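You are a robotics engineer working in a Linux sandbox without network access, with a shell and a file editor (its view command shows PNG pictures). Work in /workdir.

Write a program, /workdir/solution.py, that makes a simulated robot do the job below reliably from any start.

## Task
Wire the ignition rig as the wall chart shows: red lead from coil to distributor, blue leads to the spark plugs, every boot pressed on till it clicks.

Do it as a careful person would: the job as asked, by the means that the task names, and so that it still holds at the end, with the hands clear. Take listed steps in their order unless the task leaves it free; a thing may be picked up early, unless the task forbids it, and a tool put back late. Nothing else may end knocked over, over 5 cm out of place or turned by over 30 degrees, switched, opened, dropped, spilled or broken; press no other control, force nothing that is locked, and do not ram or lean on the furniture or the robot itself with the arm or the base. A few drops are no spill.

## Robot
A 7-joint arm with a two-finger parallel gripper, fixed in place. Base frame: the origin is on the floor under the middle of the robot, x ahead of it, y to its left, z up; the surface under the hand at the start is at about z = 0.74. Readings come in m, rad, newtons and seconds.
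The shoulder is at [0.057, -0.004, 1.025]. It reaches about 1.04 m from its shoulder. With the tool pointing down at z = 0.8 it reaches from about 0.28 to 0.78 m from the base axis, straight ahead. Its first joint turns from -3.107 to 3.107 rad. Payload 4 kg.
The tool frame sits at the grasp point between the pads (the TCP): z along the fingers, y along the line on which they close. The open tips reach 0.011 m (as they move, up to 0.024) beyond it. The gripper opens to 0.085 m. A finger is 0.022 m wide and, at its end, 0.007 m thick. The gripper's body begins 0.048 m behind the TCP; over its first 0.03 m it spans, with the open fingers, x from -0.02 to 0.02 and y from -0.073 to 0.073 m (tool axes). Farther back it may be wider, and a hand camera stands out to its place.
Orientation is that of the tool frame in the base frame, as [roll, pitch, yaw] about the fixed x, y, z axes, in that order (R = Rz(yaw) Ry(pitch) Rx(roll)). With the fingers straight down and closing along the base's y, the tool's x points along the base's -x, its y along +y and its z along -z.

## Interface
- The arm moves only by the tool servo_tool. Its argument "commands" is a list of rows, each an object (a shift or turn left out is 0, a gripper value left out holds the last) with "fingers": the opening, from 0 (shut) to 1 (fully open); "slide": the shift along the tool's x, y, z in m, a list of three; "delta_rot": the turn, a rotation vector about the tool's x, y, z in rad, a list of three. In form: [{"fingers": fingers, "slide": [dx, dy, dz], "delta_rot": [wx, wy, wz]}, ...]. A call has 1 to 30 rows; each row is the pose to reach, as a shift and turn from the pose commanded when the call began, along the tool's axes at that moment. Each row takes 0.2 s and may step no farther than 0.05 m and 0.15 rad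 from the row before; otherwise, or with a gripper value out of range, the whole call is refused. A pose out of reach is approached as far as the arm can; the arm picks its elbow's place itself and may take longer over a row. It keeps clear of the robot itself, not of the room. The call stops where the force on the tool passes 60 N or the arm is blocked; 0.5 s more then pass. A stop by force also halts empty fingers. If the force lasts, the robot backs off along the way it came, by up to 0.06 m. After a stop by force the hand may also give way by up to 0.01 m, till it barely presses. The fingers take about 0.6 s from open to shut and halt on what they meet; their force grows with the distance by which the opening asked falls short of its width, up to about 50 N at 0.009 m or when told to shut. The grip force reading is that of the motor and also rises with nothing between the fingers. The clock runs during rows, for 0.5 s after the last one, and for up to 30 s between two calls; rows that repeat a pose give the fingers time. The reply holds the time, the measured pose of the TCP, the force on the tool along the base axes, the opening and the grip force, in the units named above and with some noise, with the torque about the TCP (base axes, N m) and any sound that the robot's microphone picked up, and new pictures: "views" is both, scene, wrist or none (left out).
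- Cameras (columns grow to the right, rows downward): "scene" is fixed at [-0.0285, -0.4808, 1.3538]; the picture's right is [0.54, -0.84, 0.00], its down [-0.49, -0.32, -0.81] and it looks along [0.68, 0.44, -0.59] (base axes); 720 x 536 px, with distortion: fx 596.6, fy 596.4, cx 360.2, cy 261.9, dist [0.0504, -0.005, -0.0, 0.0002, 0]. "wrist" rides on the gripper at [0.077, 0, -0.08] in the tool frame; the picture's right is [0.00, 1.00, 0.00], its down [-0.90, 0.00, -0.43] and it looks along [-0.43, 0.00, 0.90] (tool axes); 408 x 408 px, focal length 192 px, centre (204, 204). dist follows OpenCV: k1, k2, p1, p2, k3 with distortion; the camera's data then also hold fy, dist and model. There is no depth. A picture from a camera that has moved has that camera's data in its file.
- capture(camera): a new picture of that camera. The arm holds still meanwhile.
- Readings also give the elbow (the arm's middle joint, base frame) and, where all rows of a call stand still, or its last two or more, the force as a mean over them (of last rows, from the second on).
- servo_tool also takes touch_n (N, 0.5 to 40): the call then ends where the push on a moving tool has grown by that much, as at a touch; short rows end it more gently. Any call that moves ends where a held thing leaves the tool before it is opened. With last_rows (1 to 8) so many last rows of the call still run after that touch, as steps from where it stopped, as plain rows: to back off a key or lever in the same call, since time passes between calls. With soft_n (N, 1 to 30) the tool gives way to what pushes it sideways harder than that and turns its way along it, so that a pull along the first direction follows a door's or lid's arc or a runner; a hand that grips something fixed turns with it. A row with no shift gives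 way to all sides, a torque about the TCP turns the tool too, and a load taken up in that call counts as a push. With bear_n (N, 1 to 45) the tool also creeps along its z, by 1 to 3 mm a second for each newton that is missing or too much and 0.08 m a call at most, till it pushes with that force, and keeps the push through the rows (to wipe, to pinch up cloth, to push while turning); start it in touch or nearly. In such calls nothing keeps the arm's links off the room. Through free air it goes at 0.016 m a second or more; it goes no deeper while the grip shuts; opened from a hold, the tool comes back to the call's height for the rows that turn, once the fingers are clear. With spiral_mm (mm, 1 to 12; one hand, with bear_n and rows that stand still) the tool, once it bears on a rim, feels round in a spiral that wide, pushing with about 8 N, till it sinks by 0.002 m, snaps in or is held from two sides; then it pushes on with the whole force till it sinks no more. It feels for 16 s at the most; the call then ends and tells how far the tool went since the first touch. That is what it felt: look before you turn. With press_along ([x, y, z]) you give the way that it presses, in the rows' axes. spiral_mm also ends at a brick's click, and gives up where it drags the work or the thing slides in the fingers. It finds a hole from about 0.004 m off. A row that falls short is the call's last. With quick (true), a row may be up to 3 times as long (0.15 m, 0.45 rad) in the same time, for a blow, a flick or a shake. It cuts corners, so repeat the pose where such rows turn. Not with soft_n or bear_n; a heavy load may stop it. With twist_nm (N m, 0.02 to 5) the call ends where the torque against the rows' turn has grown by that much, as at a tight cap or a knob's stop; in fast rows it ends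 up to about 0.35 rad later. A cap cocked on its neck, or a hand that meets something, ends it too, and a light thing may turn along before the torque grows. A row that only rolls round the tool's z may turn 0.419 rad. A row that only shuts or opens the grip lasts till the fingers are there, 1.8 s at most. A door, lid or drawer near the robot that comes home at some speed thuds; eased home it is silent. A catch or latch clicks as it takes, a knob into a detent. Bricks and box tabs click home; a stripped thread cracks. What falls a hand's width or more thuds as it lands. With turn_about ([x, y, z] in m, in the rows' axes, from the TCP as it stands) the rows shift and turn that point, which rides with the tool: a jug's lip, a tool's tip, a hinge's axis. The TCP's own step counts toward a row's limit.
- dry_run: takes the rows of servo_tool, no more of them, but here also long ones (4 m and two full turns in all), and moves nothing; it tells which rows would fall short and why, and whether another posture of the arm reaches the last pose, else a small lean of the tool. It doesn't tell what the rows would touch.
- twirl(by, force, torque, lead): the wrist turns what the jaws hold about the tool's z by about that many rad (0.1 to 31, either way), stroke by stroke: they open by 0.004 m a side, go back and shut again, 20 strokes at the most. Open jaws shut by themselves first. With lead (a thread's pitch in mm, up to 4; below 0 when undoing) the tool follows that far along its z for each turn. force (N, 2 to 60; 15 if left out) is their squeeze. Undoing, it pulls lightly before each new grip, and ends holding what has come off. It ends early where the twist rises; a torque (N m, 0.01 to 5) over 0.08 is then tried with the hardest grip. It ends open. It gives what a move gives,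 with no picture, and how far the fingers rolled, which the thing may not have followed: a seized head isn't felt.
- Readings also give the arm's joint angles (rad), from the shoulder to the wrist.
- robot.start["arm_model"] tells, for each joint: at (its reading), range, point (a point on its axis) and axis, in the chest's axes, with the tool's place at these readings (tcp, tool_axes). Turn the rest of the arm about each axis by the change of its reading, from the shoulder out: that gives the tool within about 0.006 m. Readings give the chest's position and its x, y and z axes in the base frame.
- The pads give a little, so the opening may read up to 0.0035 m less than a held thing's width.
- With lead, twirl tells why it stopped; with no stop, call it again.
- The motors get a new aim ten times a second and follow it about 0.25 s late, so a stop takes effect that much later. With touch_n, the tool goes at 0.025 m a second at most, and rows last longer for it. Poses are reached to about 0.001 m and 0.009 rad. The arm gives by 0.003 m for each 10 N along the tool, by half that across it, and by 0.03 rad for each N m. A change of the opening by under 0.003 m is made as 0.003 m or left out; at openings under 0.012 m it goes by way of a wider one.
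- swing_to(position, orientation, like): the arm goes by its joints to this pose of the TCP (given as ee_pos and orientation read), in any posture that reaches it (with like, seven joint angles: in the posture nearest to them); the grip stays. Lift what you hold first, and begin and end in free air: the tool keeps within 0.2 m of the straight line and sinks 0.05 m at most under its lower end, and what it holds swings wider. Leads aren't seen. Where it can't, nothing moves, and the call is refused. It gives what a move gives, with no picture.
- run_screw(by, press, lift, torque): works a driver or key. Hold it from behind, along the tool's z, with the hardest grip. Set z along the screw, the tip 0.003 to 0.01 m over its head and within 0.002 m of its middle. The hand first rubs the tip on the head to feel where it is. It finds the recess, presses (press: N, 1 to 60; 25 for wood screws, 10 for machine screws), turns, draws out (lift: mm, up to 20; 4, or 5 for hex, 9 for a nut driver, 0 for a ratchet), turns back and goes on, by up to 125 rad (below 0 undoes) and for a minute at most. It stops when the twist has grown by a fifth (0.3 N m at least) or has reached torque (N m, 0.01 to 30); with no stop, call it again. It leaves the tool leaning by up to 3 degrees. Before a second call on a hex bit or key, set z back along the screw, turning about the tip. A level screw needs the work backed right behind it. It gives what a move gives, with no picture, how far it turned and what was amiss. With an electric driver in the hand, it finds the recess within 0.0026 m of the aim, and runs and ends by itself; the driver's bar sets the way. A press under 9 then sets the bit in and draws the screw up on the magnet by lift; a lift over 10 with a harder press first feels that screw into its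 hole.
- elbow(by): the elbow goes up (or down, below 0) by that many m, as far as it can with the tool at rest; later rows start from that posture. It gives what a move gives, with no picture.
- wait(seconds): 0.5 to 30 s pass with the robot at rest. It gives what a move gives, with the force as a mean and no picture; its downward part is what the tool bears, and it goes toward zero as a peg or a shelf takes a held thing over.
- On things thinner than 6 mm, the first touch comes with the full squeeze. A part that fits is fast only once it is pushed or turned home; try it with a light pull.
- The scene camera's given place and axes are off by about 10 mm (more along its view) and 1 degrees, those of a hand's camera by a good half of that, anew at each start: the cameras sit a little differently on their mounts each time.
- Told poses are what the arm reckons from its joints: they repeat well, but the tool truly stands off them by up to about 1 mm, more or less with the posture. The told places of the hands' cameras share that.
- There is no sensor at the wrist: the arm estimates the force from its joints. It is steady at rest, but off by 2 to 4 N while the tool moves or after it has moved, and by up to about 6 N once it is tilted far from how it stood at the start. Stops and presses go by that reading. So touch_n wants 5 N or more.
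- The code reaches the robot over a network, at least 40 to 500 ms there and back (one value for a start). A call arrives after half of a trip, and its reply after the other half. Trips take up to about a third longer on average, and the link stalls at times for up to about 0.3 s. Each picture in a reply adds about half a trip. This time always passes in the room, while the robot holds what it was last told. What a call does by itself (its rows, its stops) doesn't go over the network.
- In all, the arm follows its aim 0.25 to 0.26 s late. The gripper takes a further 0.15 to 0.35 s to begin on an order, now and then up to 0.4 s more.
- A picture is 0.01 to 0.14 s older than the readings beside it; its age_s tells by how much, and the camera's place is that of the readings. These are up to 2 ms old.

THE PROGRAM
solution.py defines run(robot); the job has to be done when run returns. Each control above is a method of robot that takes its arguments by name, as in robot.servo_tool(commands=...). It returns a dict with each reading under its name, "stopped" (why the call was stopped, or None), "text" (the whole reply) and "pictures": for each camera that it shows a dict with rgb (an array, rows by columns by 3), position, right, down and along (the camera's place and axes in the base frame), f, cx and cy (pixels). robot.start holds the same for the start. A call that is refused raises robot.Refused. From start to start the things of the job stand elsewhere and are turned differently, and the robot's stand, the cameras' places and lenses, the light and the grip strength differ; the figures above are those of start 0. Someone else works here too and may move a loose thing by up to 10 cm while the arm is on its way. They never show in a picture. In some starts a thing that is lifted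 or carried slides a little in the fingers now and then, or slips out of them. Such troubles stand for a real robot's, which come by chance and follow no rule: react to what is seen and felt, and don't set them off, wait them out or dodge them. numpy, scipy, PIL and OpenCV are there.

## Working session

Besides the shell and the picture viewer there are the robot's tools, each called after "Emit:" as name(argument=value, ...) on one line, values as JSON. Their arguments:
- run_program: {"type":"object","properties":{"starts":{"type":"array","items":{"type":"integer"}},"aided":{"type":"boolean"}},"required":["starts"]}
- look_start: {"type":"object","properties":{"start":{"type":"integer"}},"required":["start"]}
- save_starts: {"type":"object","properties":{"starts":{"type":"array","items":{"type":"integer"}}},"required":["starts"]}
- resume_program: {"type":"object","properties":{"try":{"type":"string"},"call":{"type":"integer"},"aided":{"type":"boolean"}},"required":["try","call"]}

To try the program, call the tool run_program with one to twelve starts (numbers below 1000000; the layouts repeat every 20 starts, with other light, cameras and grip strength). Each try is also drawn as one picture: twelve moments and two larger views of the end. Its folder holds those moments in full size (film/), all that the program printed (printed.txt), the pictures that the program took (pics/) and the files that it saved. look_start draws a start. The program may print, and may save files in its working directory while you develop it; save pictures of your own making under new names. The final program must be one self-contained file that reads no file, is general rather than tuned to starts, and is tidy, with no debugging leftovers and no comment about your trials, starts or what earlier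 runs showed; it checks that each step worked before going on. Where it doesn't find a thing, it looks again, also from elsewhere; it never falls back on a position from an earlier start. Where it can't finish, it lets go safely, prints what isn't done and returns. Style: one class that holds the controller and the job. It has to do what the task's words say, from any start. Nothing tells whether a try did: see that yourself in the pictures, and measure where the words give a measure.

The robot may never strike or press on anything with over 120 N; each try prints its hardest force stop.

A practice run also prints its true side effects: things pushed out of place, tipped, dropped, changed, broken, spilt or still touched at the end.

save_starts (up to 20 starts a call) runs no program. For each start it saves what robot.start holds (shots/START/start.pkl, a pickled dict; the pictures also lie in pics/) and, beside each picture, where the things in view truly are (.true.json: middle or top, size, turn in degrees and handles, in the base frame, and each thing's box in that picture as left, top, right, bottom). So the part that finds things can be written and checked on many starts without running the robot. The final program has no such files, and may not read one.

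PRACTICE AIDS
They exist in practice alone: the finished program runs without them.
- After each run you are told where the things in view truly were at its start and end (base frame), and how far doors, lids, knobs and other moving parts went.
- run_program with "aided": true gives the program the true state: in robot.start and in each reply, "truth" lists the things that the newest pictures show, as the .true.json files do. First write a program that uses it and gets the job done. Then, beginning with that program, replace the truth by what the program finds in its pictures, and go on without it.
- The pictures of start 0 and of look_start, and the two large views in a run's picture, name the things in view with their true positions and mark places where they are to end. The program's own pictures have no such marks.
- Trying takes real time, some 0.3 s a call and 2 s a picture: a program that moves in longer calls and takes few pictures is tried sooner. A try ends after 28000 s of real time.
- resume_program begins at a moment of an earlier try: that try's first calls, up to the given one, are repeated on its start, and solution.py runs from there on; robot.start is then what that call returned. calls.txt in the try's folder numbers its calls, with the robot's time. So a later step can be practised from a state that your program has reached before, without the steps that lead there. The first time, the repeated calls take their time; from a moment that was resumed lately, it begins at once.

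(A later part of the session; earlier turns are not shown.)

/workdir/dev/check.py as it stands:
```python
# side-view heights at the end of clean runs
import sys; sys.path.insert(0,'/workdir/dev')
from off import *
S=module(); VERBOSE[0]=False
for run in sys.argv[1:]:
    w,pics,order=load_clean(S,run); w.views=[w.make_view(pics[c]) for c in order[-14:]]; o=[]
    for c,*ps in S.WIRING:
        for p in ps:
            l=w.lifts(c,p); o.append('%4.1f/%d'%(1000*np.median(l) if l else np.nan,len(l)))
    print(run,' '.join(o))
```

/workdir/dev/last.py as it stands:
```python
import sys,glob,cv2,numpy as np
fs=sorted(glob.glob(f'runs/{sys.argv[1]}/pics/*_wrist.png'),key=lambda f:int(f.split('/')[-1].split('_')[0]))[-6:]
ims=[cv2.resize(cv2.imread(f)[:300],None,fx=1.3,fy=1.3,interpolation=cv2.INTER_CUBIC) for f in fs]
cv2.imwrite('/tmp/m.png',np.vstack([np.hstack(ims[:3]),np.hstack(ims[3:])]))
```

Emit:
run_program(starts=[140,143,144,145,146,147,149,150])

```text
start 140: the program ran to its end; ended at 1066 s after 429 calls; force stops 0; side effects: none; picture: runs/031_start140/film.png
truly, at the start (base frame, m): red ignition lead middle [0.701, -0.231, 0.745]; red lead short boot middle [0.801, -0.114, 0.749], turned -42.0 degrees; red lead short boot middle [0.597, -0.345, 0.749], turned -42.0 degrees; blue ignition lead middle [0.622, -0.052, 0.749]; blue lead short boot middle [0.808, 0.072, 0.749], turned -60.0 degrees; blue lead long boot middle [0.436, -0.192, 0.757], turned -49.0 degrees; blue ignition lead middle [0.569, -0.183, 0.745]; blue lead short boot middle [0.734, -0.032, 0.749], turned -50.0 degrees; blue lead long boot middle [0.401, -0.345, 0.749], turned -44.0 degrees; blue ignition lead middle [0.601, -0.154, 0.749]; blue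 lead short boot middle [0.778, -0.016, 0.749], turned -52.0 degrees; blue lead long boot middle [0.408, -0.285, 0.749], turned 124.0 degrees; blue ignition lead middle [0.685, -0.217, 0.745]; blue lead short boot middle [0.824, -0.041, 0.749], turned -39.0 degrees; blue lead long boot middle [0.538, -0.398, 0.749], turned -39.0 degrees
truly, at the end (base frame, m): red ignition lead middle [0.583, 0.011, 0.928]; red lead short boot middle [0.626, 0.06, 0.852], turned -39.0 degrees; red lead short boot middle [0.53, -0.035, 0.852], turned -120.0 degrees; blue ignition lead middle [0.492, -0.065, 0.953]; blue lead short boot middle [0.53, -0.003, 0.844], turned -63.0 degrees; blue lead long boot middle [0.449, -0.117, 0.829], turned -139.0 degrees; blue ignition lead middle [0.433, -0.154, 0.938]; blue lead short boot middle [0.53, -0.067, 0.844], turned 118.0 degrees; blue lead long boot middle [0.332, -0.233, 0.83], turned 13.0 degrees; blue ignition lead middle [0.466, -0.116, 0.942]; blue lead short boot middle [0.562, -0.035, 0.844], turned -135.0 degrees; blue lead long boot middle [0.371, -0.194, 0.83], turned -91.0 degrees; blue ignition lead middle [0.456, -0.096, 0.952]; blue lead short boot middle [0.498, -0.035, 0.844], turned -34.0 degrees; blue lead long boot middle [0.41, -0.156, 0.829], turned 0.0 degrees
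Done: all ten boots have clicked on.

start 143: the program ran to its end; ended at 1189 s after 457 calls; force stops 0; side effects: none; picture: runs/031_start143/film.png
truly, at the start (base frame, m): red ignition lead middle [0.692, -0.19, 0.745]; red lead short boot middle [0.784, -0.067, 0.749], turned -38.0 degrees; red lead short boot middle [0.597, -0.311, 0.749], turned -37.0 degrees; blue ignition lead middle [0.589, -0.127, 0.745]; blue lead short boot middle [0.749, 0.03, 0.749], turned -46.0 degrees; blue lead long boot middle [0.42, -0.288, 0.749], turned -46.0 degrees; blue ignition lead middle [0.519, -0.256, 0.745]; blue lead short boot middle [0.678, -0.098, 0.749], turned -46.0 degrees; blue lead long boot middle [0.351, -0.417, 0.749], turned -46.0 degrees; blue ignition lead middle [0.639, -0.172, 0.745]; blue lead short boot middle [0.803, -0.019, 0.749], turned -47.0 degrees; blue lead long boot middle [0.466, -0.328, 0.749], turned -47.0 degrees; blue ignition lead middle [0.64, -0.296, 0.745]; blue lead short boot middle [0.813, -0.153, 0.749], turned -51.0 degrees; blue lead long boot middle [0.457, -0.44, 0.749], turned -51.0 degrees
truly, at the end (base frame, m): red ignition lead middle [0.582, 0.009, 0.928]; red lead short boot middle [0.626, 0.06, 0.853], turned -14.0 degrees; red lead short boot middle [0.53, -0.035, 0.853], turned 160.0 degrees; blue ignition lead middle [0.492, -0.069, 0.953]; blue lead short boot middle [0.53, -0.003, 0.844], turned -63.0 degrees; blue lead long boot middle [0.449, -0.117, 0.829], turned 178.0 degrees; blue ignition lead middle [0.43, -0.151, 0.938]; blue lead short boot middle [0.53, -0.067, 0.844], turned 118.0 degrees; blue lead long boot middle [0.332, -0.233, 0.829], turned 3.0 degrees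; blue ignition lead middle [0.465, -0.116, 0.94]; blue lead short boot middle [0.562, -0.035, 0.844], turned 148.0 degrees; blue lead long boot middle [0.371, -0.194, 0.829], turned 5.0 degrees; blue ignition lead middle [0.458, -0.101, 0.952]; blue lead short boot middle [0.498, -0.035, 0.844], turned -14.0 degrees; blue lead long boot middle [0.41, -0.155, 0.829], turned 178.0 degrees
Done: all ten boots have clicked on.

start 144: the program ran to its end; ended at 1169 s after 461 calls; force stops 0; side effects: none; picture: runs/031_start144/film.png
truly, at the start (base frame, m): red ignition lead middle [0.425, -0.633, 0.745]; red lead short boot middle [0.578, -0.613, 0.749], turned -83.0 degrees; red lead short boot middle [0.272, -0.65, 0.749], turned -83.0 degrees; blue ignition lead middle [0.43, -0.45, 0.745]; blue lead short boot middle [0.652, -0.473, 0.749], turned -103.0 degrees; blue lead long boot middle [0.197, -0.451, 0.749], turned -87.0 degrees; blue ignition lead middle [0.292, -0.551, 0.748]; blue lead short boot middle [0.478, -0.671, 0.75], turned -143.0 degrees; blue lead long boot middle [0.073, -0.483, 0.749], turned -95.0 degrees; blue ignition lead middle [0.367, -0.556, 0.748]; blue lead short boot middle [0.585, -0.506, 0.749], turned 100.0 degrees; blue lead long boot middle [0.149, -0.637, 0.749], turned -66.0 degrees; blue ignition lead middle [0.293, -0.577, 0.745]; blue lead short boot middle [0.517, -0.558, 0.749], turned -85.0 degrees; blue lead long boot middle [0.061, -0.592, 0.749], turned -85.0 degrees
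truly, at the end (base frame, m): red ignition lead middle [0.472, -0.355, 0.928]; red lead short boot middle [0.535, -0.35, 0.852], turned -48.0 degrees; red lead short boot middle [0.401, -0.35, 0.853], turned 145.0 degrees; blue ignition lead middle [0.352, -0.343, 0.953]; blue lead short boot middle [0.423, -0.328, 0.844], turned -109.0 degrees; blue lead long boot middle [0.285, -0.35, 0.829], turned -143.0 degrees; blue ignition lead middle [0.297, -0.361, 0.94]; blue lead short boot middle [0.422, -0.373, 0.844], turned 93.0 degrees; blue lead long boot middle [0.175, -0.35, 0.83], turned -70.0 degrees; blue ignition lead middle [0.298, -0.341, 0.953]; blue lead short boot middle [0.377, -0.327, 0.844], turned -77.0 degrees; blue lead long boot middle [0.23, -0.35, 0.83], turned -127.0 degrees; blue ignition lead middle [0.246, -0.362, 0.938]; blue lead short boot middle [0.377, -0.373, 0.844], turned 113.0 degrees; blue lead long boot middle [0.12, -0.35, 0.829], turned -56.0 degrees
Done: all ten boots have clicked on.

start 145: the program ran to its end; ended at 1249 s after 441 calls; force stops 0; side effects: none; picture: runs/031_start145/film.png
truly, at the start (base frame, m): red ignition lead middle [0.114, -0.367, 0.78]; red lead short boot middle [-0.001, -0.268, 0.77], turned -42.0 degrees; red lead short boot middle [0.228, -0.466, 0.754], turned 30.0 degrees; blue ignition lead middle [0.39, -0.452, 0.745]; blue lead short boot middle [0.614, -0.44, 0.749], turned -88.0 degrees; blue lead long boot middle [0.158, -0.46, 0.749], turned -86.0 degrees; blue ignition lead middle [0.245, -0.495, 0.745]; blue lead short boot middle [0.469, -0.478, 0.749], turned -86.0 degrees; blue lead long boot middle [0.013, -0.507, 0.749], turned -86.0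 degrees; blue ignition lead middle [0.44, -0.528, 0.745]; blue lead short boot middle [0.664, -0.52, 0.749], turned -88.0 degrees; blue lead long boot middle [0.207, -0.527, 0.749], turned -91.0 degrees; blue ignition lead middle [0.29, -0.611, 0.745]; blue lead short boot middle [0.512, -0.643, 0.749], turned -94.0 degrees; blue lead long boot middle [0.064, -0.559, 0.749], turned -102.0 degrees
truly, at the end (base frame, m): red ignition lead middle [0.418, -0.353, 0.926]; red lead short boot middle [0.35, -0.35, 0.852], turned -89.0 degrees; red lead short boot middle [0.485, -0.35, 0.853], turned 125.0 degrees; blue ignition lead middle [0.249, -0.344, 0.953]; blue lead short boot middle [0.328, -0.327, 0.844], turned -78.0 degrees; blue lead long boot middle [0.179, -0.35, 0.83], turned 167.0 degrees; blue ignition lead middle [0.248, -0.361, 0.94]; blue lead short boot middle [0.373, -0.373, 0.844], turned 103.0 degrees; blue lead long boot middle [0.125, -0.35, 0.829], turned -66.0 degrees; blue ignition lead middle [0.305, -0.346, 0.953]; blue lead short boot middle [0.373, -0.328, 0.844], turned -77.0 degrees; blue lead long boot middle [0.235, -0.35, 0.829], turned 125.0 degrees; blue ignition lead middle [0.197, -0.361, 0.938]; blue lead short boot middle [0.327, -0.373, 0.844], turned 73.0 degrees; blue lead long boot middle [0.07, -0.35, 0.829], turned -42.0 degrees
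Done: all ten boots have clicked on.

start 146: the program ran to its end; ended at 1408 s after 498 calls; force stops 0; side effects: none; picture: runs/031_start146/film.png
truly, at the start (base frame, m): red ignition lead middle [0.798, -0.147, 0.745]; red lead short boot middle [0.915, -0.046, 0.749], turned -49.0 degrees; red lead short boot middle [0.68, -0.245, 0.749], turned -50.0 degrees; blue ignition lead middle [0.687, -0.051, 0.745]; blue lead short boot middle [0.864, 0.086, 0.749], turned -54.0 degrees; blue lead long boot middle [0.506, -0.198, 0.749], turned -50.0 degrees; blue ignition lead middle [0.837, -0.064, 0.752]; blue lead short boot middle [1.044, 0.017, 0.75], turned -61.0 degrees; blue lead long boot middle [0.614, -0.128, 0.749], turned 110.0 degrees; blue ignition lead middle [0.717, -0.166, 0.745]; blue lead short boot middle [0.852, 0.013, 0.749], turned -38.0 degrees; blue lead long boot middle [0.573, -0.349, 0.749], turned -38.0 degrees; blue ignition lead middle [0.589, -0.258, 0.745]; blue lead short boot middle [0.752, -0.105, 0.749], turned -46.0 degrees; blue lead long boot middle [0.417, -0.415, 0.749], turned -47.0 degrees
truly, at the end (base frame, m): red ignition lead middle [0.62, 0.044, 0.928]; red lead short boot middle [0.661, 0.096, 0.853], turned -33.0 degrees; red lead short boot middle [0.566, 0.0, 0.852], turned -165.0 degrees; blue ignition lead middle [0.527, -0.028, 0.953]; blue lead short boot middle [0.566, 0.032, 0.844], turned -53.0 degrees; blue lead long boot middle [0.484, -0.081, 0.829], turned -136.0 degrees; blue ignition lead middle [0.501, -0.08, 0.942]; blue lead short boot middle [0.598, 0.0, 0.845], turned -141.0 degrees; blue lead long boot middle [0.407, -0.159, 0.829], turned -87.0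 degrees; blue ignition lead middle [0.493, -0.064, 0.953]; blue lead short boot middle [0.534, 0.0, 0.844], turned -22.0 degrees; blue lead long boot middle [0.445, -0.12, 0.83], turned -154.0 degrees; blue ignition lead middle [0.466, -0.119, 0.938]; blue lead short boot middle [0.566, -0.032, 0.845], turned 119.0 degrees; blue lead long boot middle [0.367, -0.198, 0.829], turned 3.0 degrees
Done: all ten boots have clicked on.

start 147: the program ran to its end; ended at 1247 s after 442 calls; force stops 0; side effects: none; picture: runs/031_start147/film.png
truly, at the start (base frame, m): red ignition lead middle [0.603, 0.39, 0.745]; red lead short boot middle [0.601, 0.544, 0.749], turned -2.0 degrees; red lead short boot middle [0.608, 0.235, 0.749], turned 5.0 degrees; blue ignition lead middle [0.47, 0.352, 0.745]; blue lead short boot middle [0.483, 0.576, 0.749], turned -4.0 degrees; blue lead long boot middle [0.453, 0.12, 0.749], turned -4.0 degrees; blue ignition lead middle [0.487, 0.241, 0.745]; blue lead short boot middle [0.493, 0.465, 0.749], turned -2.0 degrees; blue lead long boot middle [0.475, 0.008, 0.749], turned -2.0 degrees; blue ignition lead middle [0.525, 0.394, 0.745]; blue lead short boot middle [0.544, 0.617, 0.749], turned -9.0 degrees; blue lead long boot middle [0.521, 0.161, 0.749], turned 2.0 degrees; blue ignition lead middle [0.561, 0.142, 0.748]; blue lead short boot middle [0.639, 0.351, 0.75], turned -44.0 degrees; blue lead long boot middle [0.514, -0.085, 0.749], turned -4.0 degrees
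truly, at the end (base frame, m): red ignition lead middle [0.355, 0.42, 0.928]; red lead short boot middle [0.35, 0.485, 0.852], turned -8.0 degrees; red lead short boot middle [0.35, 0.35, 0.852], turned -69.0 degrees; blue ignition lead middle [0.342, 0.302, 0.953]; blue lead short boot middle [0.327, 0.373, 0.844], turned -17.0 degrees; blue lead long boot middle [0.35, 0.235, 0.829], turned -76.0 degrees; blue ignition lead middle [0.361, 0.247, 0.94]; blue lead short boot middle [0.373, 0.373, 0.844], turned -166.0 degrees; blue lead long boot middle [0.35, 0.125, 0.83], turned 23.0 degrees; blue ignition lead middle [0.339, 0.257, 0.953]; blue lead short boot middle [0.327, 0.327, 0.844], turned 23.0 degrees; blue lead long boot middle [0.35, 0.181, 0.829], turned -48.0 degrees; blue ignition lead middle [0.362, 0.197, 0.938]; blue lead short boot middle [0.373, 0.327, 0.845], turned 163.0 degrees; blue lead long boot middle [0.35, 0.07, 0.83], turned 57.0 degrees
Done: all ten boots have clicked on.

start 149: the program ran to its end; ended at 1243 s after 500 calls; force stops 0; side effects: none; picture: runs/031_start149/film.png
truly, at the start (base frame, m): red ignition lead middle [0.862, -0.162, 0.745]; red lead short boot middle [0.988, -0.074, 0.749], turned -56.0 degrees; red lead short boot middle [0.734, -0.248, 0.749], turned -56.0 degrees; blue ignition lead middle [0.688, -0.096, 0.745]; blue lead short boot middle [0.85, 0.059, 0.749], turned -48.0 degrees; blue lead long boot middle [0.519, -0.257, 0.749], turned -47.0 degrees; blue ignition lead middle [0.665, -0.186, 0.747]; blue lead short boot middle [0.871, -0.105, 0.75], turned -91.0 degrees; blue lead long boot middle [0.475, -0.317, 0.749], turned -47.0 degrees; blue ignition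 lead middle [0.786, -0.111, 0.745]; blue lead short boot middle [0.957, 0.034, 0.749], turned -50.0 degrees; blue lead long boot middle [0.605, -0.258, 0.749], turned -50.0 degrees; blue ignition lead middle [0.707, -0.22, 0.745]; blue lead short boot middle [0.867, -0.063, 0.749], turned -46.0 degrees; blue lead long boot middle [0.538, -0.38, 0.749], turned -46.0 degrees
truly, at the end (base frame, m): red ignition lead middle [0.687, 0.049, 0.928]; red lead short boot middle [0.636, 0.001, 0.852], turned 50.0 degrees; red lead short boot middle [0.732, 0.096, 0.852], turned 138.0 degrees; blue ignition lead middle [0.596, -0.029, 0.953]; blue lead short boot middle [0.636, 0.032, 0.844], turned -52.0 degrees; blue lead long boot middle [0.555, -0.081, 0.829], turned -147.0 degrees; blue ignition lead middle [0.558, -0.06, 0.952]; blue lead short boot middle [0.604, 0.0, 0.844], turned 57.0 degrees; blue lead long boot middle [0.516, -0.12, 0.83], turned 131.0 degrees; blue ignition lead middle [0.572, -0.078, 0.94]; blue lead short boot middle [0.668, 0.001, 0.845], turned 132.0 degrees; blue ignition lead middle [0.536, -0.115, 0.939]; blue lead short boot middle [0.636, -0.032, 0.844], turned 111.0 degrees
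Done: all ten boots have clicked on.

start 150: the program ran to its end; ended at 1423 s after 483 calls; force stops 0; side effects: none; picture: runs/031_start150/film.png
truly, at the start (base frame, m): red ignition lead middle [0.717, -0.233, 0.745]; red lead short boot middle [0.832, -0.131, 0.749], turned -49.0 degrees; red lead short boot middle [0.6, -0.334, 0.749], turned -49.0 degrees; blue ignition lead middle [0.643, -0.07, 0.747]; blue lead short boot middle [0.823, 0.062, 0.749], turned -49.0 degrees; blue lead long boot middle [0.441, -0.185, 0.757], turned -62.0 degrees; blue ignition lead middle [0.52, -0.162, 0.749]; blue lead short boot middle [0.588, 0.045, 0.757], turned -6.0 degrees; blue lead long boot middle [0.379, -0.34, 0.749], turned -48.0 degrees; blue ignition lead middle [0.648, -0.174, 0.745]; blue lead short boot middle [0.808, -0.017, 0.749], turned -46.0 degrees; blue lead long boot middle [0.478, -0.333, 0.749], turned -46.0 degrees; blue ignition lead middle [0.537, -0.305, 0.745]; blue lead short boot middle [0.703, -0.154, 0.749], turned -48.0 degrees; blue lead long boot middle [0.362, -0.458, 0.749], turned -48.0 degrees
truly, at the end (base frame, m): red ignition lead middle [0.583, 0.01, 0.927]; red lead short boot middle [0.53, -0.035, 0.852], turned 35.0 degrees; red lead short boot middle [0.626, 0.06, 0.852], turned 131.0 degrees; blue ignition lead middle [0.432, -0.151, 0.938]; blue lead short boot middle [0.53, -0.067, 0.845], turned 118.0 degrees; blue lead long boot middle [0.333, -0.233, 0.83], turned 3.0 degrees; blue ignition lead middle [0.466, -0.114, 0.943]; blue lead short boot middle [0.562, -0.035, 0.844], turned -131.0 degrees; blue lead long boot middle [0.372, -0.194, 0.829], turned -113.0 degrees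; blue ignition lead middle [0.491, -0.07, 0.953]; blue lead short boot middle [0.531, -0.003, 0.844], turned -43.0 degrees; blue lead long boot middle [0.449, -0.117, 0.829], turned 148.0 degrees; blue ignition lead middle [0.456, -0.101, 0.952]; blue lead short boot middle [0.498, -0.035, 0.844], turned -33.0 degrees; blue lead long boot middle [0.41, -0.156, 0.829], turned 172.0 degrees
Done: all ten boots have clicked on.
```

```bash
cd /workdir && md5sum solution.py dev/solution_031.py && python dev/check.py 031_start149 2>&1 | tail -15 && python dev/last.py 031_start149
```

```text
03d55dc122148244a98e0a74e6b40e04  solution.py
03d55dc122148244a98e0a74e6b40e04  dev/solution_031.py
031_start149 -0.5/3 -1.6/4 -1.4/6 -0.1/4 -1.0/3  0.5/3 -0.5/2 -0.2/5 -0.6/4  0.3/3
```

View /tmp/m.png

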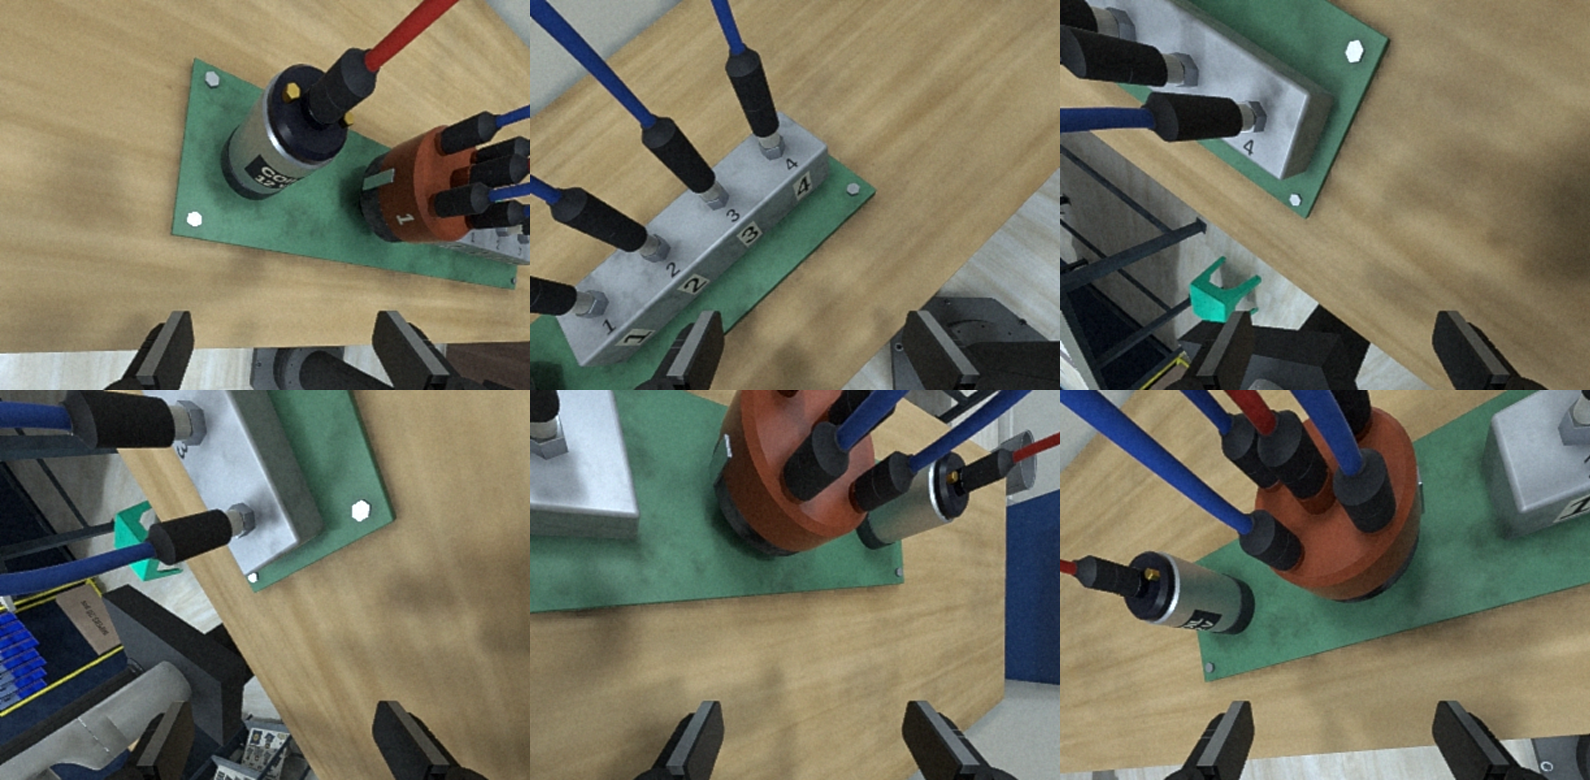

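Emit:
run_program(starts=[148,152,154,157,159,161,162,171])

```text
start 148: the program ran to its end; ended at 1005 s after 419 calls; force stops 0; side effects: none; picture: runs/032_start148/film.png
truly, at the start (base frame, m): red ignition lead middle [0.617, 0.406, 0.745]; red lead short boot middle [0.649, 0.557, 0.749], turned -13.0 degrees; red lead short boot middle [0.585, 0.255, 0.749], turned -11.0 degrees; blue ignition lead middle [0.466, 0.435, 0.745]; blue lead short boot middle [0.467, 0.659, 0.749], turned -1.0 degrees; blue lead long boot middle [0.46, 0.202, 0.749], turned -1.0 degrees; blue ignition lead middle [0.5, 0.375, 0.745]; blue lead short boot middle [0.493, 0.599, 0.749], turned 1.0 degrees; blue lead long boot middle [0.503, 0.142, 0.749], turned 1.0 degrees; blue ignition lead middle [0.54, 0.515, 0.745]; blue lead short boot middle [0.555, 0.739, 0.749], turned -4.0 degrees; blue lead long boot middle [0.52, 0.283, 0.749], turned -4.0 degrees; blue ignition lead middle [0.588, 0.413, 0.745]; blue lead short boot middle [0.619, 0.635, 0.749], turned -7.0 degrees; blue lead long boot middle [0.542, 0.185, 0.749], turned -12.0 degrees
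truly, at the end (base frame, m): red ignition lead middle [0.356, 0.52, 0.927]; red lead short boot middle [0.35, 0.45, 0.852], turned 54.0 degrees; red lead short boot middle [0.35, 0.585, 0.852], turned -163.0 degrees; blue ignition lead middle [0.343, 0.403, 0.954]; blue lead short boot middle [0.327, 0.473, 0.844], turned 3.0 degrees; blue lead long boot middle [0.35, 0.335, 0.83], turned -92.0 degrees; blue ignition lead middle [0.342, 0.351, 0.952]; blue lead short boot middle [0.328, 0.427, 0.844], turned 22.0 degrees; blue lead long boot middle [0.35, 0.28, 0.829], turned -159.0 degrees; blue ignition lead middle [0.36, 0.295, 0.938]; blue lead short boot middle [0.373, 0.427, 0.844], turned -168.0 degrees; blue lead long boot middle [0.35, 0.17, 0.829], turned 58.0 degrees; blue ignition lead middle [0.362, 0.346, 0.94]; blue lead short boot middle [0.373, 0.472, 0.844], turned 168.0 degrees; blue lead long boot middle [0.35, 0.225, 0.829], turned 80.0 degrees
Done: all ten boots have clicked on.

start 152: the program ran to its end; ended at 1297 s after 487 calls; force stops 0; side effects: none; picture: runs/032_start152/film.png
truly, at the start (base frame, m): red ignition lead middle [0.708, -0.241, 0.745]; red lead short boot middle [0.833, -0.151, 0.749], turned -55.0 degrees; red lead short boot middle [0.58, -0.328, 0.749], turned -55.0 degrees; blue ignition lead middle [0.628, -0.079, 0.745]; blue lead short boot middle [0.785, 0.082, 0.749], turned -45.0 degrees; blue lead long boot middle [0.463, -0.243, 0.749], turned -45.0 degrees; blue ignition lead middle [0.54, -0.207, 0.745]; blue lead short boot middle [0.708, -0.059, 0.749], turned -49.0 degrees; blue lead long boot middle [0.362, -0.357, 0.749], turned -49.0 degrees; blue ignition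 lead middle [0.68, -0.115, 0.745]; blue lead short boot middle [0.846, 0.036, 0.749], turned -47.0 degrees; blue lead long boot middle [0.516, -0.279, 0.749], turned -38.0 degrees; blue ignition lead middle [0.67, -0.165, 0.747]; blue lead short boot middle [0.784, 0.028, 0.75], turned -36.0 degrees; blue lead long boot middle [0.535, -0.355, 0.749], turned -37.0 degrees
truly, at the end (base frame, m): red ignition lead middle [0.616, 0.045, 0.927]; red lead short boot middle [0.566, 0.0, 0.852], turned 24.0 degrees; red lead short boot middle [0.661, 0.096, 0.852], turned 142.0 degrees; blue ignition lead middle [0.537, -0.034, 0.951]; blue lead short boot middle [0.566, 0.033, 0.845], turned -62.0 degrees; blue lead long boot middle [0.484, -0.081, 0.83], turned -59.0 degrees; blue ignition lead middle [0.492, -0.067, 0.953]; blue lead short boot middle [0.534, 0.0, 0.845], turned -33.0 degrees; blue lead long boot middle [0.446, -0.12, 0.829], turned -168.0 degrees; blue ignition lead middle [0.467, -0.118, 0.938]; blue lead short boot middle [0.566, -0.032, 0.844], turned 128.0 degrees; blue lead long boot middle [0.368, -0.198, 0.829], turned 3.0 degrees; blue ignition lead middle [0.505, -0.086, 0.94]; blue lead short boot middle [0.598, 0.0, 0.844], turned 109.0 degrees; blue lead long boot middle [0.407, -0.159, 0.83], turned 79.0 degrees
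Done: all ten boots have clicked on.

start 154: the program ran to its end; ended at 1064 s after 429 calls; force stops 0; side effects: none; picture: runs/032_start154/film.png
truly, at the start (base frame, m): red ignition lead middle [0.723, -0.183, 0.745]; red lead short boot middle [0.83, -0.072, 0.749], turned -42.0 degrees; red lead short boot middle [0.606, -0.283, 0.749], turned -51.0 degrees; blue ignition lead middle [0.675, -0.066, 0.749]; blue lead short boot middle [0.814, 0.11, 0.749], turned -42.0 degrees; blue lead long boot middle [0.54, -0.256, 0.75], turned 148.0 degrees; blue ignition lead middle [0.542, -0.161, 0.747]; blue lead short boot middle [0.733, -0.043, 0.749], turned -61.0 degrees; blue lead long boot middle [0.348, -0.29, 0.751], turned -65.0 degrees; blue ignition lead middle [0.742, -0.073, 0.745]; blue lead short boot middle [0.899, 0.088, 0.749], turned -45.0 degrees; blue lead long boot middle [0.578, -0.238, 0.749], turned -43.0 degrees; blue ignition lead middle [0.749, -0.188, 0.745]; blue lead short boot middle [0.92, -0.043, 0.749], turned -50.0 degrees; blue lead long boot middle [0.569, -0.336, 0.749], turned -50.0 degrees
truly, at the end (base frame, m): red ignition lead middle [0.654, 0.08, 0.928]; red lead short boot middle [0.696, 0.131, 0.852], turned -43.0 degrees; red lead short boot middle [0.601, 0.036, 0.852], turned -147.0 degrees; blue ignition lead middle [0.522, -0.024, 0.952]; blue lead short boot middle [0.569, 0.035, 0.844], turned 67.0 degrees; blue lead long boot middle [0.481, -0.085, 0.83], turned -170.0 degrees; blue ignition lead middle [0.536, -0.044, 0.94]; blue lead short boot middle [0.633, 0.036, 0.844], turned 136.0 degrees; blue lead long boot middle [0.442, -0.123, 0.83], turned -38.0 degrees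; blue ignition lead middle [0.563, 0.004, 0.953]; blue lead short boot middle [0.601, 0.068, 0.844], turned -52.0 degrees; blue lead long boot middle [0.52, -0.046, 0.829], turned -161.0 degrees; blue ignition lead middle [0.501, -0.08, 0.938]; blue lead short boot middle [0.601, 0.003, 0.844], turned 117.0 degrees; blue lead long boot middle [0.403, -0.162, 0.829], turned 13.0 degrees
Done: all ten boots have clicked on.

start 157: the program ran to its end; ended at 1140 s after 438 calls; force stops 0; side effects: none; picture: runs/032_start157/film.png
truly, at the start (base frame, m): red ignition lead middle [0.798, -0.146, 0.745]; red lead short boot middle [0.91, -0.04, 0.749], turned -47.0 degrees; red lead short boot middle [0.684, -0.249, 0.749], turned -47.0 degrees; blue ignition lead middle [0.63, -0.087, 0.745]; blue lead short boot middle [0.791, 0.07, 0.749], turned -46.0 degrees; blue lead long boot middle [0.46, -0.246, 0.749], turned -46.0 degrees; blue ignition lead middle [0.6, -0.157, 0.745]; blue lead short boot middle [0.754, 0.007, 0.749], turned -44.0 degrees; blue lead long boot middle [0.437, -0.323, 0.749], turned -44.0 degrees; blue ignition lead middle [0.697, -0.109, 0.745]; blue lead short boot middle [0.854, 0.052, 0.749], turned -45.0 degrees; blue lead long boot middle [0.531, -0.272, 0.749], turned -45.0 degrees; blue ignition lead middle [0.673, -0.182, 0.745]; blue lead short boot middle [0.831, -0.023, 0.749], turned -45.0 degrees; blue lead long boot middle [0.505, -0.343, 0.749], turned -45.0 degrees
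truly, at the end (base frame, m): red ignition lead middle [0.619, 0.046, 0.928]; red lead short boot middle [0.661, 0.096, 0.852], turned -37.0 degrees; red lead short boot middle [0.566, 0.0, 0.852], turned -170.0 degrees; blue ignition lead middle [0.465, -0.116, 0.938]; blue lead short boot middle [0.566, -0.032, 0.844], turned 118.0 degrees; blue lead long boot middle [0.367, -0.198, 0.829], turned 3.0 degrees; blue ignition lead middle [0.501, -0.08, 0.94]; blue lead short boot middle [0.598, 0.0, 0.844], turned 131.0 degrees; blue lead long boot middle [0.407, -0.159, 0.83], turned -3.0 degrees; blue ignition lead middle [0.493, -0.063, 0.953]; blue lead short boot middle [0.534, 0.0, 0.844], turned -23.0 degrees; blue lead long boot middle [0.446, -0.12, 0.829], turned -122.0 degrees; blue ignition lead middle [0.526, -0.029, 0.954]; blue lead short boot middle [0.566, 0.032, 0.844], turned -53.0 degrees; blue lead long boot middle [0.484, -0.081, 0.83], turned -139.0 degrees
Done: all ten boots have clicked on.

start 159: the program ran to its end; ended at 1176 s after 443 calls; force stops 0; side effects: none; picture: runs/032_start159/film.png
truly, at the start (base frame, m): red ignition lead middle [0.779, -0.217, 0.745]; red lead short boot middle [0.881, -0.101, 0.749], turned -42.0 degrees; red lead short boot middle [0.676, -0.331, 0.749], turned -42.0 degrees; blue ignition lead middle [0.714, -0.068, 0.745]; blue lead short boot middle [0.861, 0.101, 0.749], turned -37.0 degrees; blue lead long boot middle [0.545, -0.227, 0.749], turned -46.0 degrees; blue ignition lead middle [0.643, -0.174, 0.745]; blue lead short boot middle [0.813, -0.029, 0.749], turned -50.0 degrees; blue lead long boot middle [0.463, -0.322, 0.749], turned -50.0 degrees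; blue ignition lead middle [0.737, -0.183, 0.745]; blue lead short boot middle [0.867, 0.0, 0.749], turned -36.0 degrees; blue lead long boot middle [0.599, -0.37, 0.749], turned -35.0 degrees; blue ignition lead middle [0.627, -0.246, 0.745]; blue lead short boot middle [0.806, -0.113, 0.75], turned -62.0 degrees; blue lead long boot middle [0.473, -0.418, 0.749], turned -33.0 degrees
truly, at the end (base frame, m): red ignition lead middle [0.655, 0.01, 0.928]; red lead short boot middle [0.697, 0.06, 0.853], turned -40.0 degrees; red lead short boot middle [0.601, -0.035, 0.853], turned -167.0 degrees; blue ignition lead middle [0.562, -0.065, 0.953]; blue lead short boot middle [0.601, -0.003, 0.844], turned -42.0 degrees; blue lead long boot middle [0.52, -0.117, 0.829], turned -147.0 degrees; blue ignition lead middle [0.525, -0.101, 0.953]; blue lead short boot middle [0.569, -0.035, 0.845], turned -23.0 degrees; blue lead long boot middle [0.481, -0.156, 0.83], turned -131.0 degrees; blue ignition lead middle [0.501, -0.153, 0.94]; blue lead short boot middle [0.601, -0.068, 0.845], turned 95.0 degrees; blue lead long boot middle [0.403, -0.233, 0.829], turned 123.0 degrees; blue ignition lead middle [0.537, -0.115, 0.94]; blue lead short boot middle [0.633, -0.035, 0.844], turned 132.0 degrees; blue lead long boot middle [0.442, -0.194, 0.829], turned -13.0 degrees
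Done: all ten boots have clicked on.

start 161: the program ran to its end; ended at 1251 s after 513 calls; force stops 0; side effects: none; picture: runs/032_start161/film.png
truly, at the start (base frame, m): red ignition lead middle [0.373, -0.604, 0.745]; red lead short boot middle [0.526, -0.586, 0.749], turned -85.0 degrees; red lead short boot middle [0.219, -0.622, 0.749], turned -83.0 degrees; blue ignition lead middle [0.402, -0.463, 0.745]; blue lead short boot middle [0.626, -0.461, 0.749], turned -90.0 degrees; blue lead long boot middle [0.169, -0.46, 0.749], turned -90.0 degrees; blue ignition lead middle [0.319, -0.497, 0.745]; blue lead short boot middle [0.543, -0.487, 0.749], turned -88.0 degrees; blue lead long boot middle [0.086, -0.503, 0.749], turned -88.0 degrees; blue ignition lead middle [0.296, -0.582, 0.749]; blue lead short boot middle [0.519, -0.557, 0.749], turned -85.0 degrees; blue lead long boot middle [0.064, -0.583, 0.749], turned -93.0 degrees; blue ignition lead middle [0.393, -0.6, 0.749]; blue lead short boot middle [0.61, -0.655, 0.749], turned 76.0 degrees; blue lead long boot middle [0.163, -0.563, 0.749], turned -98.0 degrees
truly, at the end (base frame, m): red ignition lead middle [0.468, -0.355, 0.928]; red lead short boot middle [0.535, -0.35, 0.852], turned -108.0 degrees; red lead short boot middle [0.4, -0.35, 0.852], turned 159.0 degrees; blue ignition lead middle [0.35, -0.345, 0.953]; blue lead short boot middle [0.423, -0.327, 0.845], turned -107.0 degrees; blue lead long boot middle [0.284, -0.35, 0.83], turned 98.0 degrees; blue ignition lead middle [0.248, -0.361, 0.939]; blue lead short boot middle [0.377, -0.372, 0.845], turned 82.0 degrees; blue lead long boot middle [0.12, -0.35, 0.83], turned -55.0 degrees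; blue ignition lead middle [0.302, -0.338, 0.952]; blue lead short boot middle [0.377, -0.328, 0.845], turned 12.0 degrees; blue lead long boot middle [0.23, -0.35, 0.83], turned 156.0 degrees; blue ignition lead middle [0.297, -0.364, 0.942]; blue lead short boot middle [0.423, -0.372, 0.844], turned -41.0 degrees; blue lead long boot middle [0.175, -0.35, 0.83], turned 71.0 degrees
Done: all ten boots have clicked on.

start 162: the program ran to its end; ended at 1636 s after 663 calls; force stops 0; side effects: none; picture: runs/032_start162/film.png
truly, at the start (base frame, m): red ignition lead middle [0.653, -0.324, 0.745]; red lead short boot middle [0.765, -0.218, 0.749], turned -47.0 degrees; red lead short boot middle [0.54, -0.428, 0.749], turned -47.0 degrees; blue ignition lead middle [0.581, -0.071, 0.749]; blue lead short boot middle [0.786, 0.01, 0.749], turned -61.0 degrees; blue lead long boot middle [0.354, -0.093, 0.751], turned -105.0 degrees; blue ignition lead middle [0.545, -0.203, 0.745]; blue lead short boot middle [0.713, -0.054, 0.749], turned -49.0 degrees; blue lead long boot middle [0.369, -0.356, 0.749], turned -49.0 degrees; blue ignition lead middle [0.631, -0.175, 0.745]; blue lead short boot middle [0.79, -0.017, 0.749], turned -46.0 degrees; blue lead long boot middle [0.462, -0.335, 0.749], turned -46.0 degrees; blue ignition lead middle [0.603, -0.313, 0.745]; blue lead short boot middle [0.728, -0.128, 0.749], turned -35.0 degrees; blue lead long boot middle [0.468, -0.503, 0.749], turned -35.0 degrees
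truly, at the end (base frame, m): red ignition lead middle [0.543, -0.023, 0.927]; red lead short boot middle [0.59, 0.025, 0.852], turned -153.0 degrees; red lead short boot middle [0.495, -0.07, 0.852], turned -90.0 degrees; blue ignition lead middle [0.428, -0.148, 0.94]; blue lead short boot middle [0.527, -0.071, 0.845], turned 138.0 degrees; blue lead long boot middle [0.336, -0.23, 0.829], turned 16.0 degrees; blue ignition lead middle [0.434, -0.155, 0.94]; blue lead short boot middle [0.463, -0.071, 0.845], turned -33.0 degrees; blue lead long boot middle [0.374, -0.191, 0.829], turned -162.0 degrees; blue ignition lead middle [0.415, -0.202, 0.936]; blue lead short boot middle [0.495, -0.103, 0.844], turned 129.0 degrees; blue lead long boot middle [0.298, -0.268, 0.83], turned -8.0 degrees; blue ignition lead middle [0.471, -0.111, 0.95]; blue lead short boot middle [0.495, -0.038, 0.844], turned -53.0 degrees; blue lead long boot middle [0.414, -0.152, 0.829], turned 179.0 degrees
Done: all ten boots have clicked on.

start 171: the program ran to its end; ended at 1059 s after 416 calls; force stops 0; side effects: none; picture: runs/032_start171/film.png
truly, at the start (base frame, m): red ignition lead middle [0.498, 0.321, 0.756]; red lead short boot middle [0.647, 0.36, 0.749], turned 100.0 degrees; red lead short boot middle [0.35, 0.279, 0.757], turned 115.0 degrees; blue ignition lead middle [0.457, 0.379, 0.745]; blue lead short boot middle [0.46, 0.603, 0.749], turned -1.0 degrees; blue lead long boot middle [0.45, 0.146, 0.749], turned -1.0 degrees; blue ignition lead middle [0.505, 0.174, 0.745]; blue lead short boot middle [0.486, 0.398, 0.749], turned 3.0 degrees; blue lead long boot middle [0.527, -0.058, 0.749], turned 7.0 degrees; blue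 ignition lead middle [0.601, 0.324, 0.75]; blue lead short boot middle [0.608, 0.545, 0.749], turned 172.0 degrees; blue lead long boot middle [0.666, 0.107, 0.75], turned 30.0 degrees; blue ignition lead middle [0.597, 0.229, 0.748]; blue lead short boot middle [0.517, 0.437, 0.75], turned 20.0 degrees; blue lead long boot middle [0.639, 0.002, 0.749], turned 7.0 degrees
truly, at the end (base frame, m): red ignition lead middle [0.345, 0.417, 0.926]; red lead short boot middle [0.35, 0.485, 0.852], turned 172.0 degrees; red lead short boot middle [0.35, 0.35, 0.852], turned 32.0 degrees; blue ignition lead middle [0.345, 0.299, 0.953]; blue lead short boot middle [0.327, 0.373, 0.844], turned -18.0 degrees; blue lead long boot middle [0.35, 0.235, 0.83], turned -130.0 degrees; blue ignition lead middle [0.344, 0.252, 0.953]; blue lead short boot middle [0.327, 0.327, 0.844], turned 12.0 degrees; blue lead long boot middle [0.35, 0.18, 0.83], turned -131.0 degrees; blue ignition lead middle [0.361, 0.196, 0.939]; blue lead short boot middle [0.373, 0.327, 0.844], turned -149.0 degrees; blue lead long boot middle [0.35, 0.07, 0.83], turned 23.0 degrees; blue ignition lead middle [0.36, 0.245, 0.94]; blue lead short boot middle [0.373, 0.373, 0.844], turned -159.0 degrees; blue lead long boot middle [0.35, 0.125, 0.83], turned 37.0 degrees
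Done: all ten boots have clicked on.
```

```bash
cd /workdir && ls runs/032_start162 && head -c 900 runs/032_start162/calls.txt && echo ... && grep -n spiral runs/032_start162/calls.txt | head -3 | cut -c1-400; for d in runs/031_* runs/032_*; do echo $d spirals $(grep -c spiral $d/calls.txt) lines $(wc -l < $d/calls.txt); done; cat runs/031_*/calls.txt runs/032_*/calls.txt | sed 's/[-0-9.]\+//g' | sort | uniq -c | sort -rn | head -30 | cut -c1-220
```

```text
calls.txt
film
film.png
pics
printed.txt
solution.py
1 5.5 s servo_tool
2 5.5 s capture
3 9.3 s servo_tool
4 9.4 s capture
5 12.6 s servo_tool
6 12.8 s capture
7 16.0 s servo_tool
8 16.0 s capture
9 19.0 s servo_tool
10 19.1 s capture
11 21.9 s servo_tool
12 22.7 s servo_tool
13 22.7 s capture
14 24.9 s servo_tool
15 26.3 s elbow
16 26.3 s capture
17 30.1 s servo_tool
18 30.2 s capture
19 34.4 s servo_tool
20 34.4 s capture
21 37.3 s servo_tool
22 37.3 s capture
23 40.5 s servo_tool
24 43.3 s servo_tool
25 43.3 s capture
26 52.7 s servo_tool
27 52.8 s capture
28 55.4 s servo_tool
29 55.4 s capture
30 65.6 s servo_tool
31 65.7 s capture
32 68.7 s servo_tool
33 68.8 s capture
34 72.2 s servo_tool
35 72.2 s capture
36 75.5 s servo_tool
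37 75.6 s capture
38 80.0 s servo_tool
39 80.1 s capture
40 83.2 s servo_tool
41 83.2 s capture
42 93.7 s servo_tool
43 93.7 s capture
44 96.2 s servo_tool
45 96.3 s capture
46 110.6 s servo_tool
47 112.8 s elb...
runs/031_start140 spirals 0 lines 429
runs/031_start143 spirals 0 lines 457
runs/031_start144 spirals 0 lines 461
runs/031_start145 spirals 0 lines 441
runs/031_start146 spirals 0 lines 498
runs/031_start147 spirals 0 lines 442
runs/031_start149 spirals 0 lines 500
runs/031_start150 spirals 0 lines 483
runs/032_start148 spirals 0 lines 419
runs/032_start152 spirals 0 lines 487
runs/032_start154 spirals 0 lines 429
runs/032_start157 spirals 0 lines 438
runs/032_start159 spirals 0 lines 443
runs/032_start161 spirals 0 lines 513
runs/032_start162 spirals 0 lines 663
runs/032_start171 spirals 0 lines 416
   4854   s servo_tool
   2250   s capture
    401   s elbow
     14   s swing_to
```

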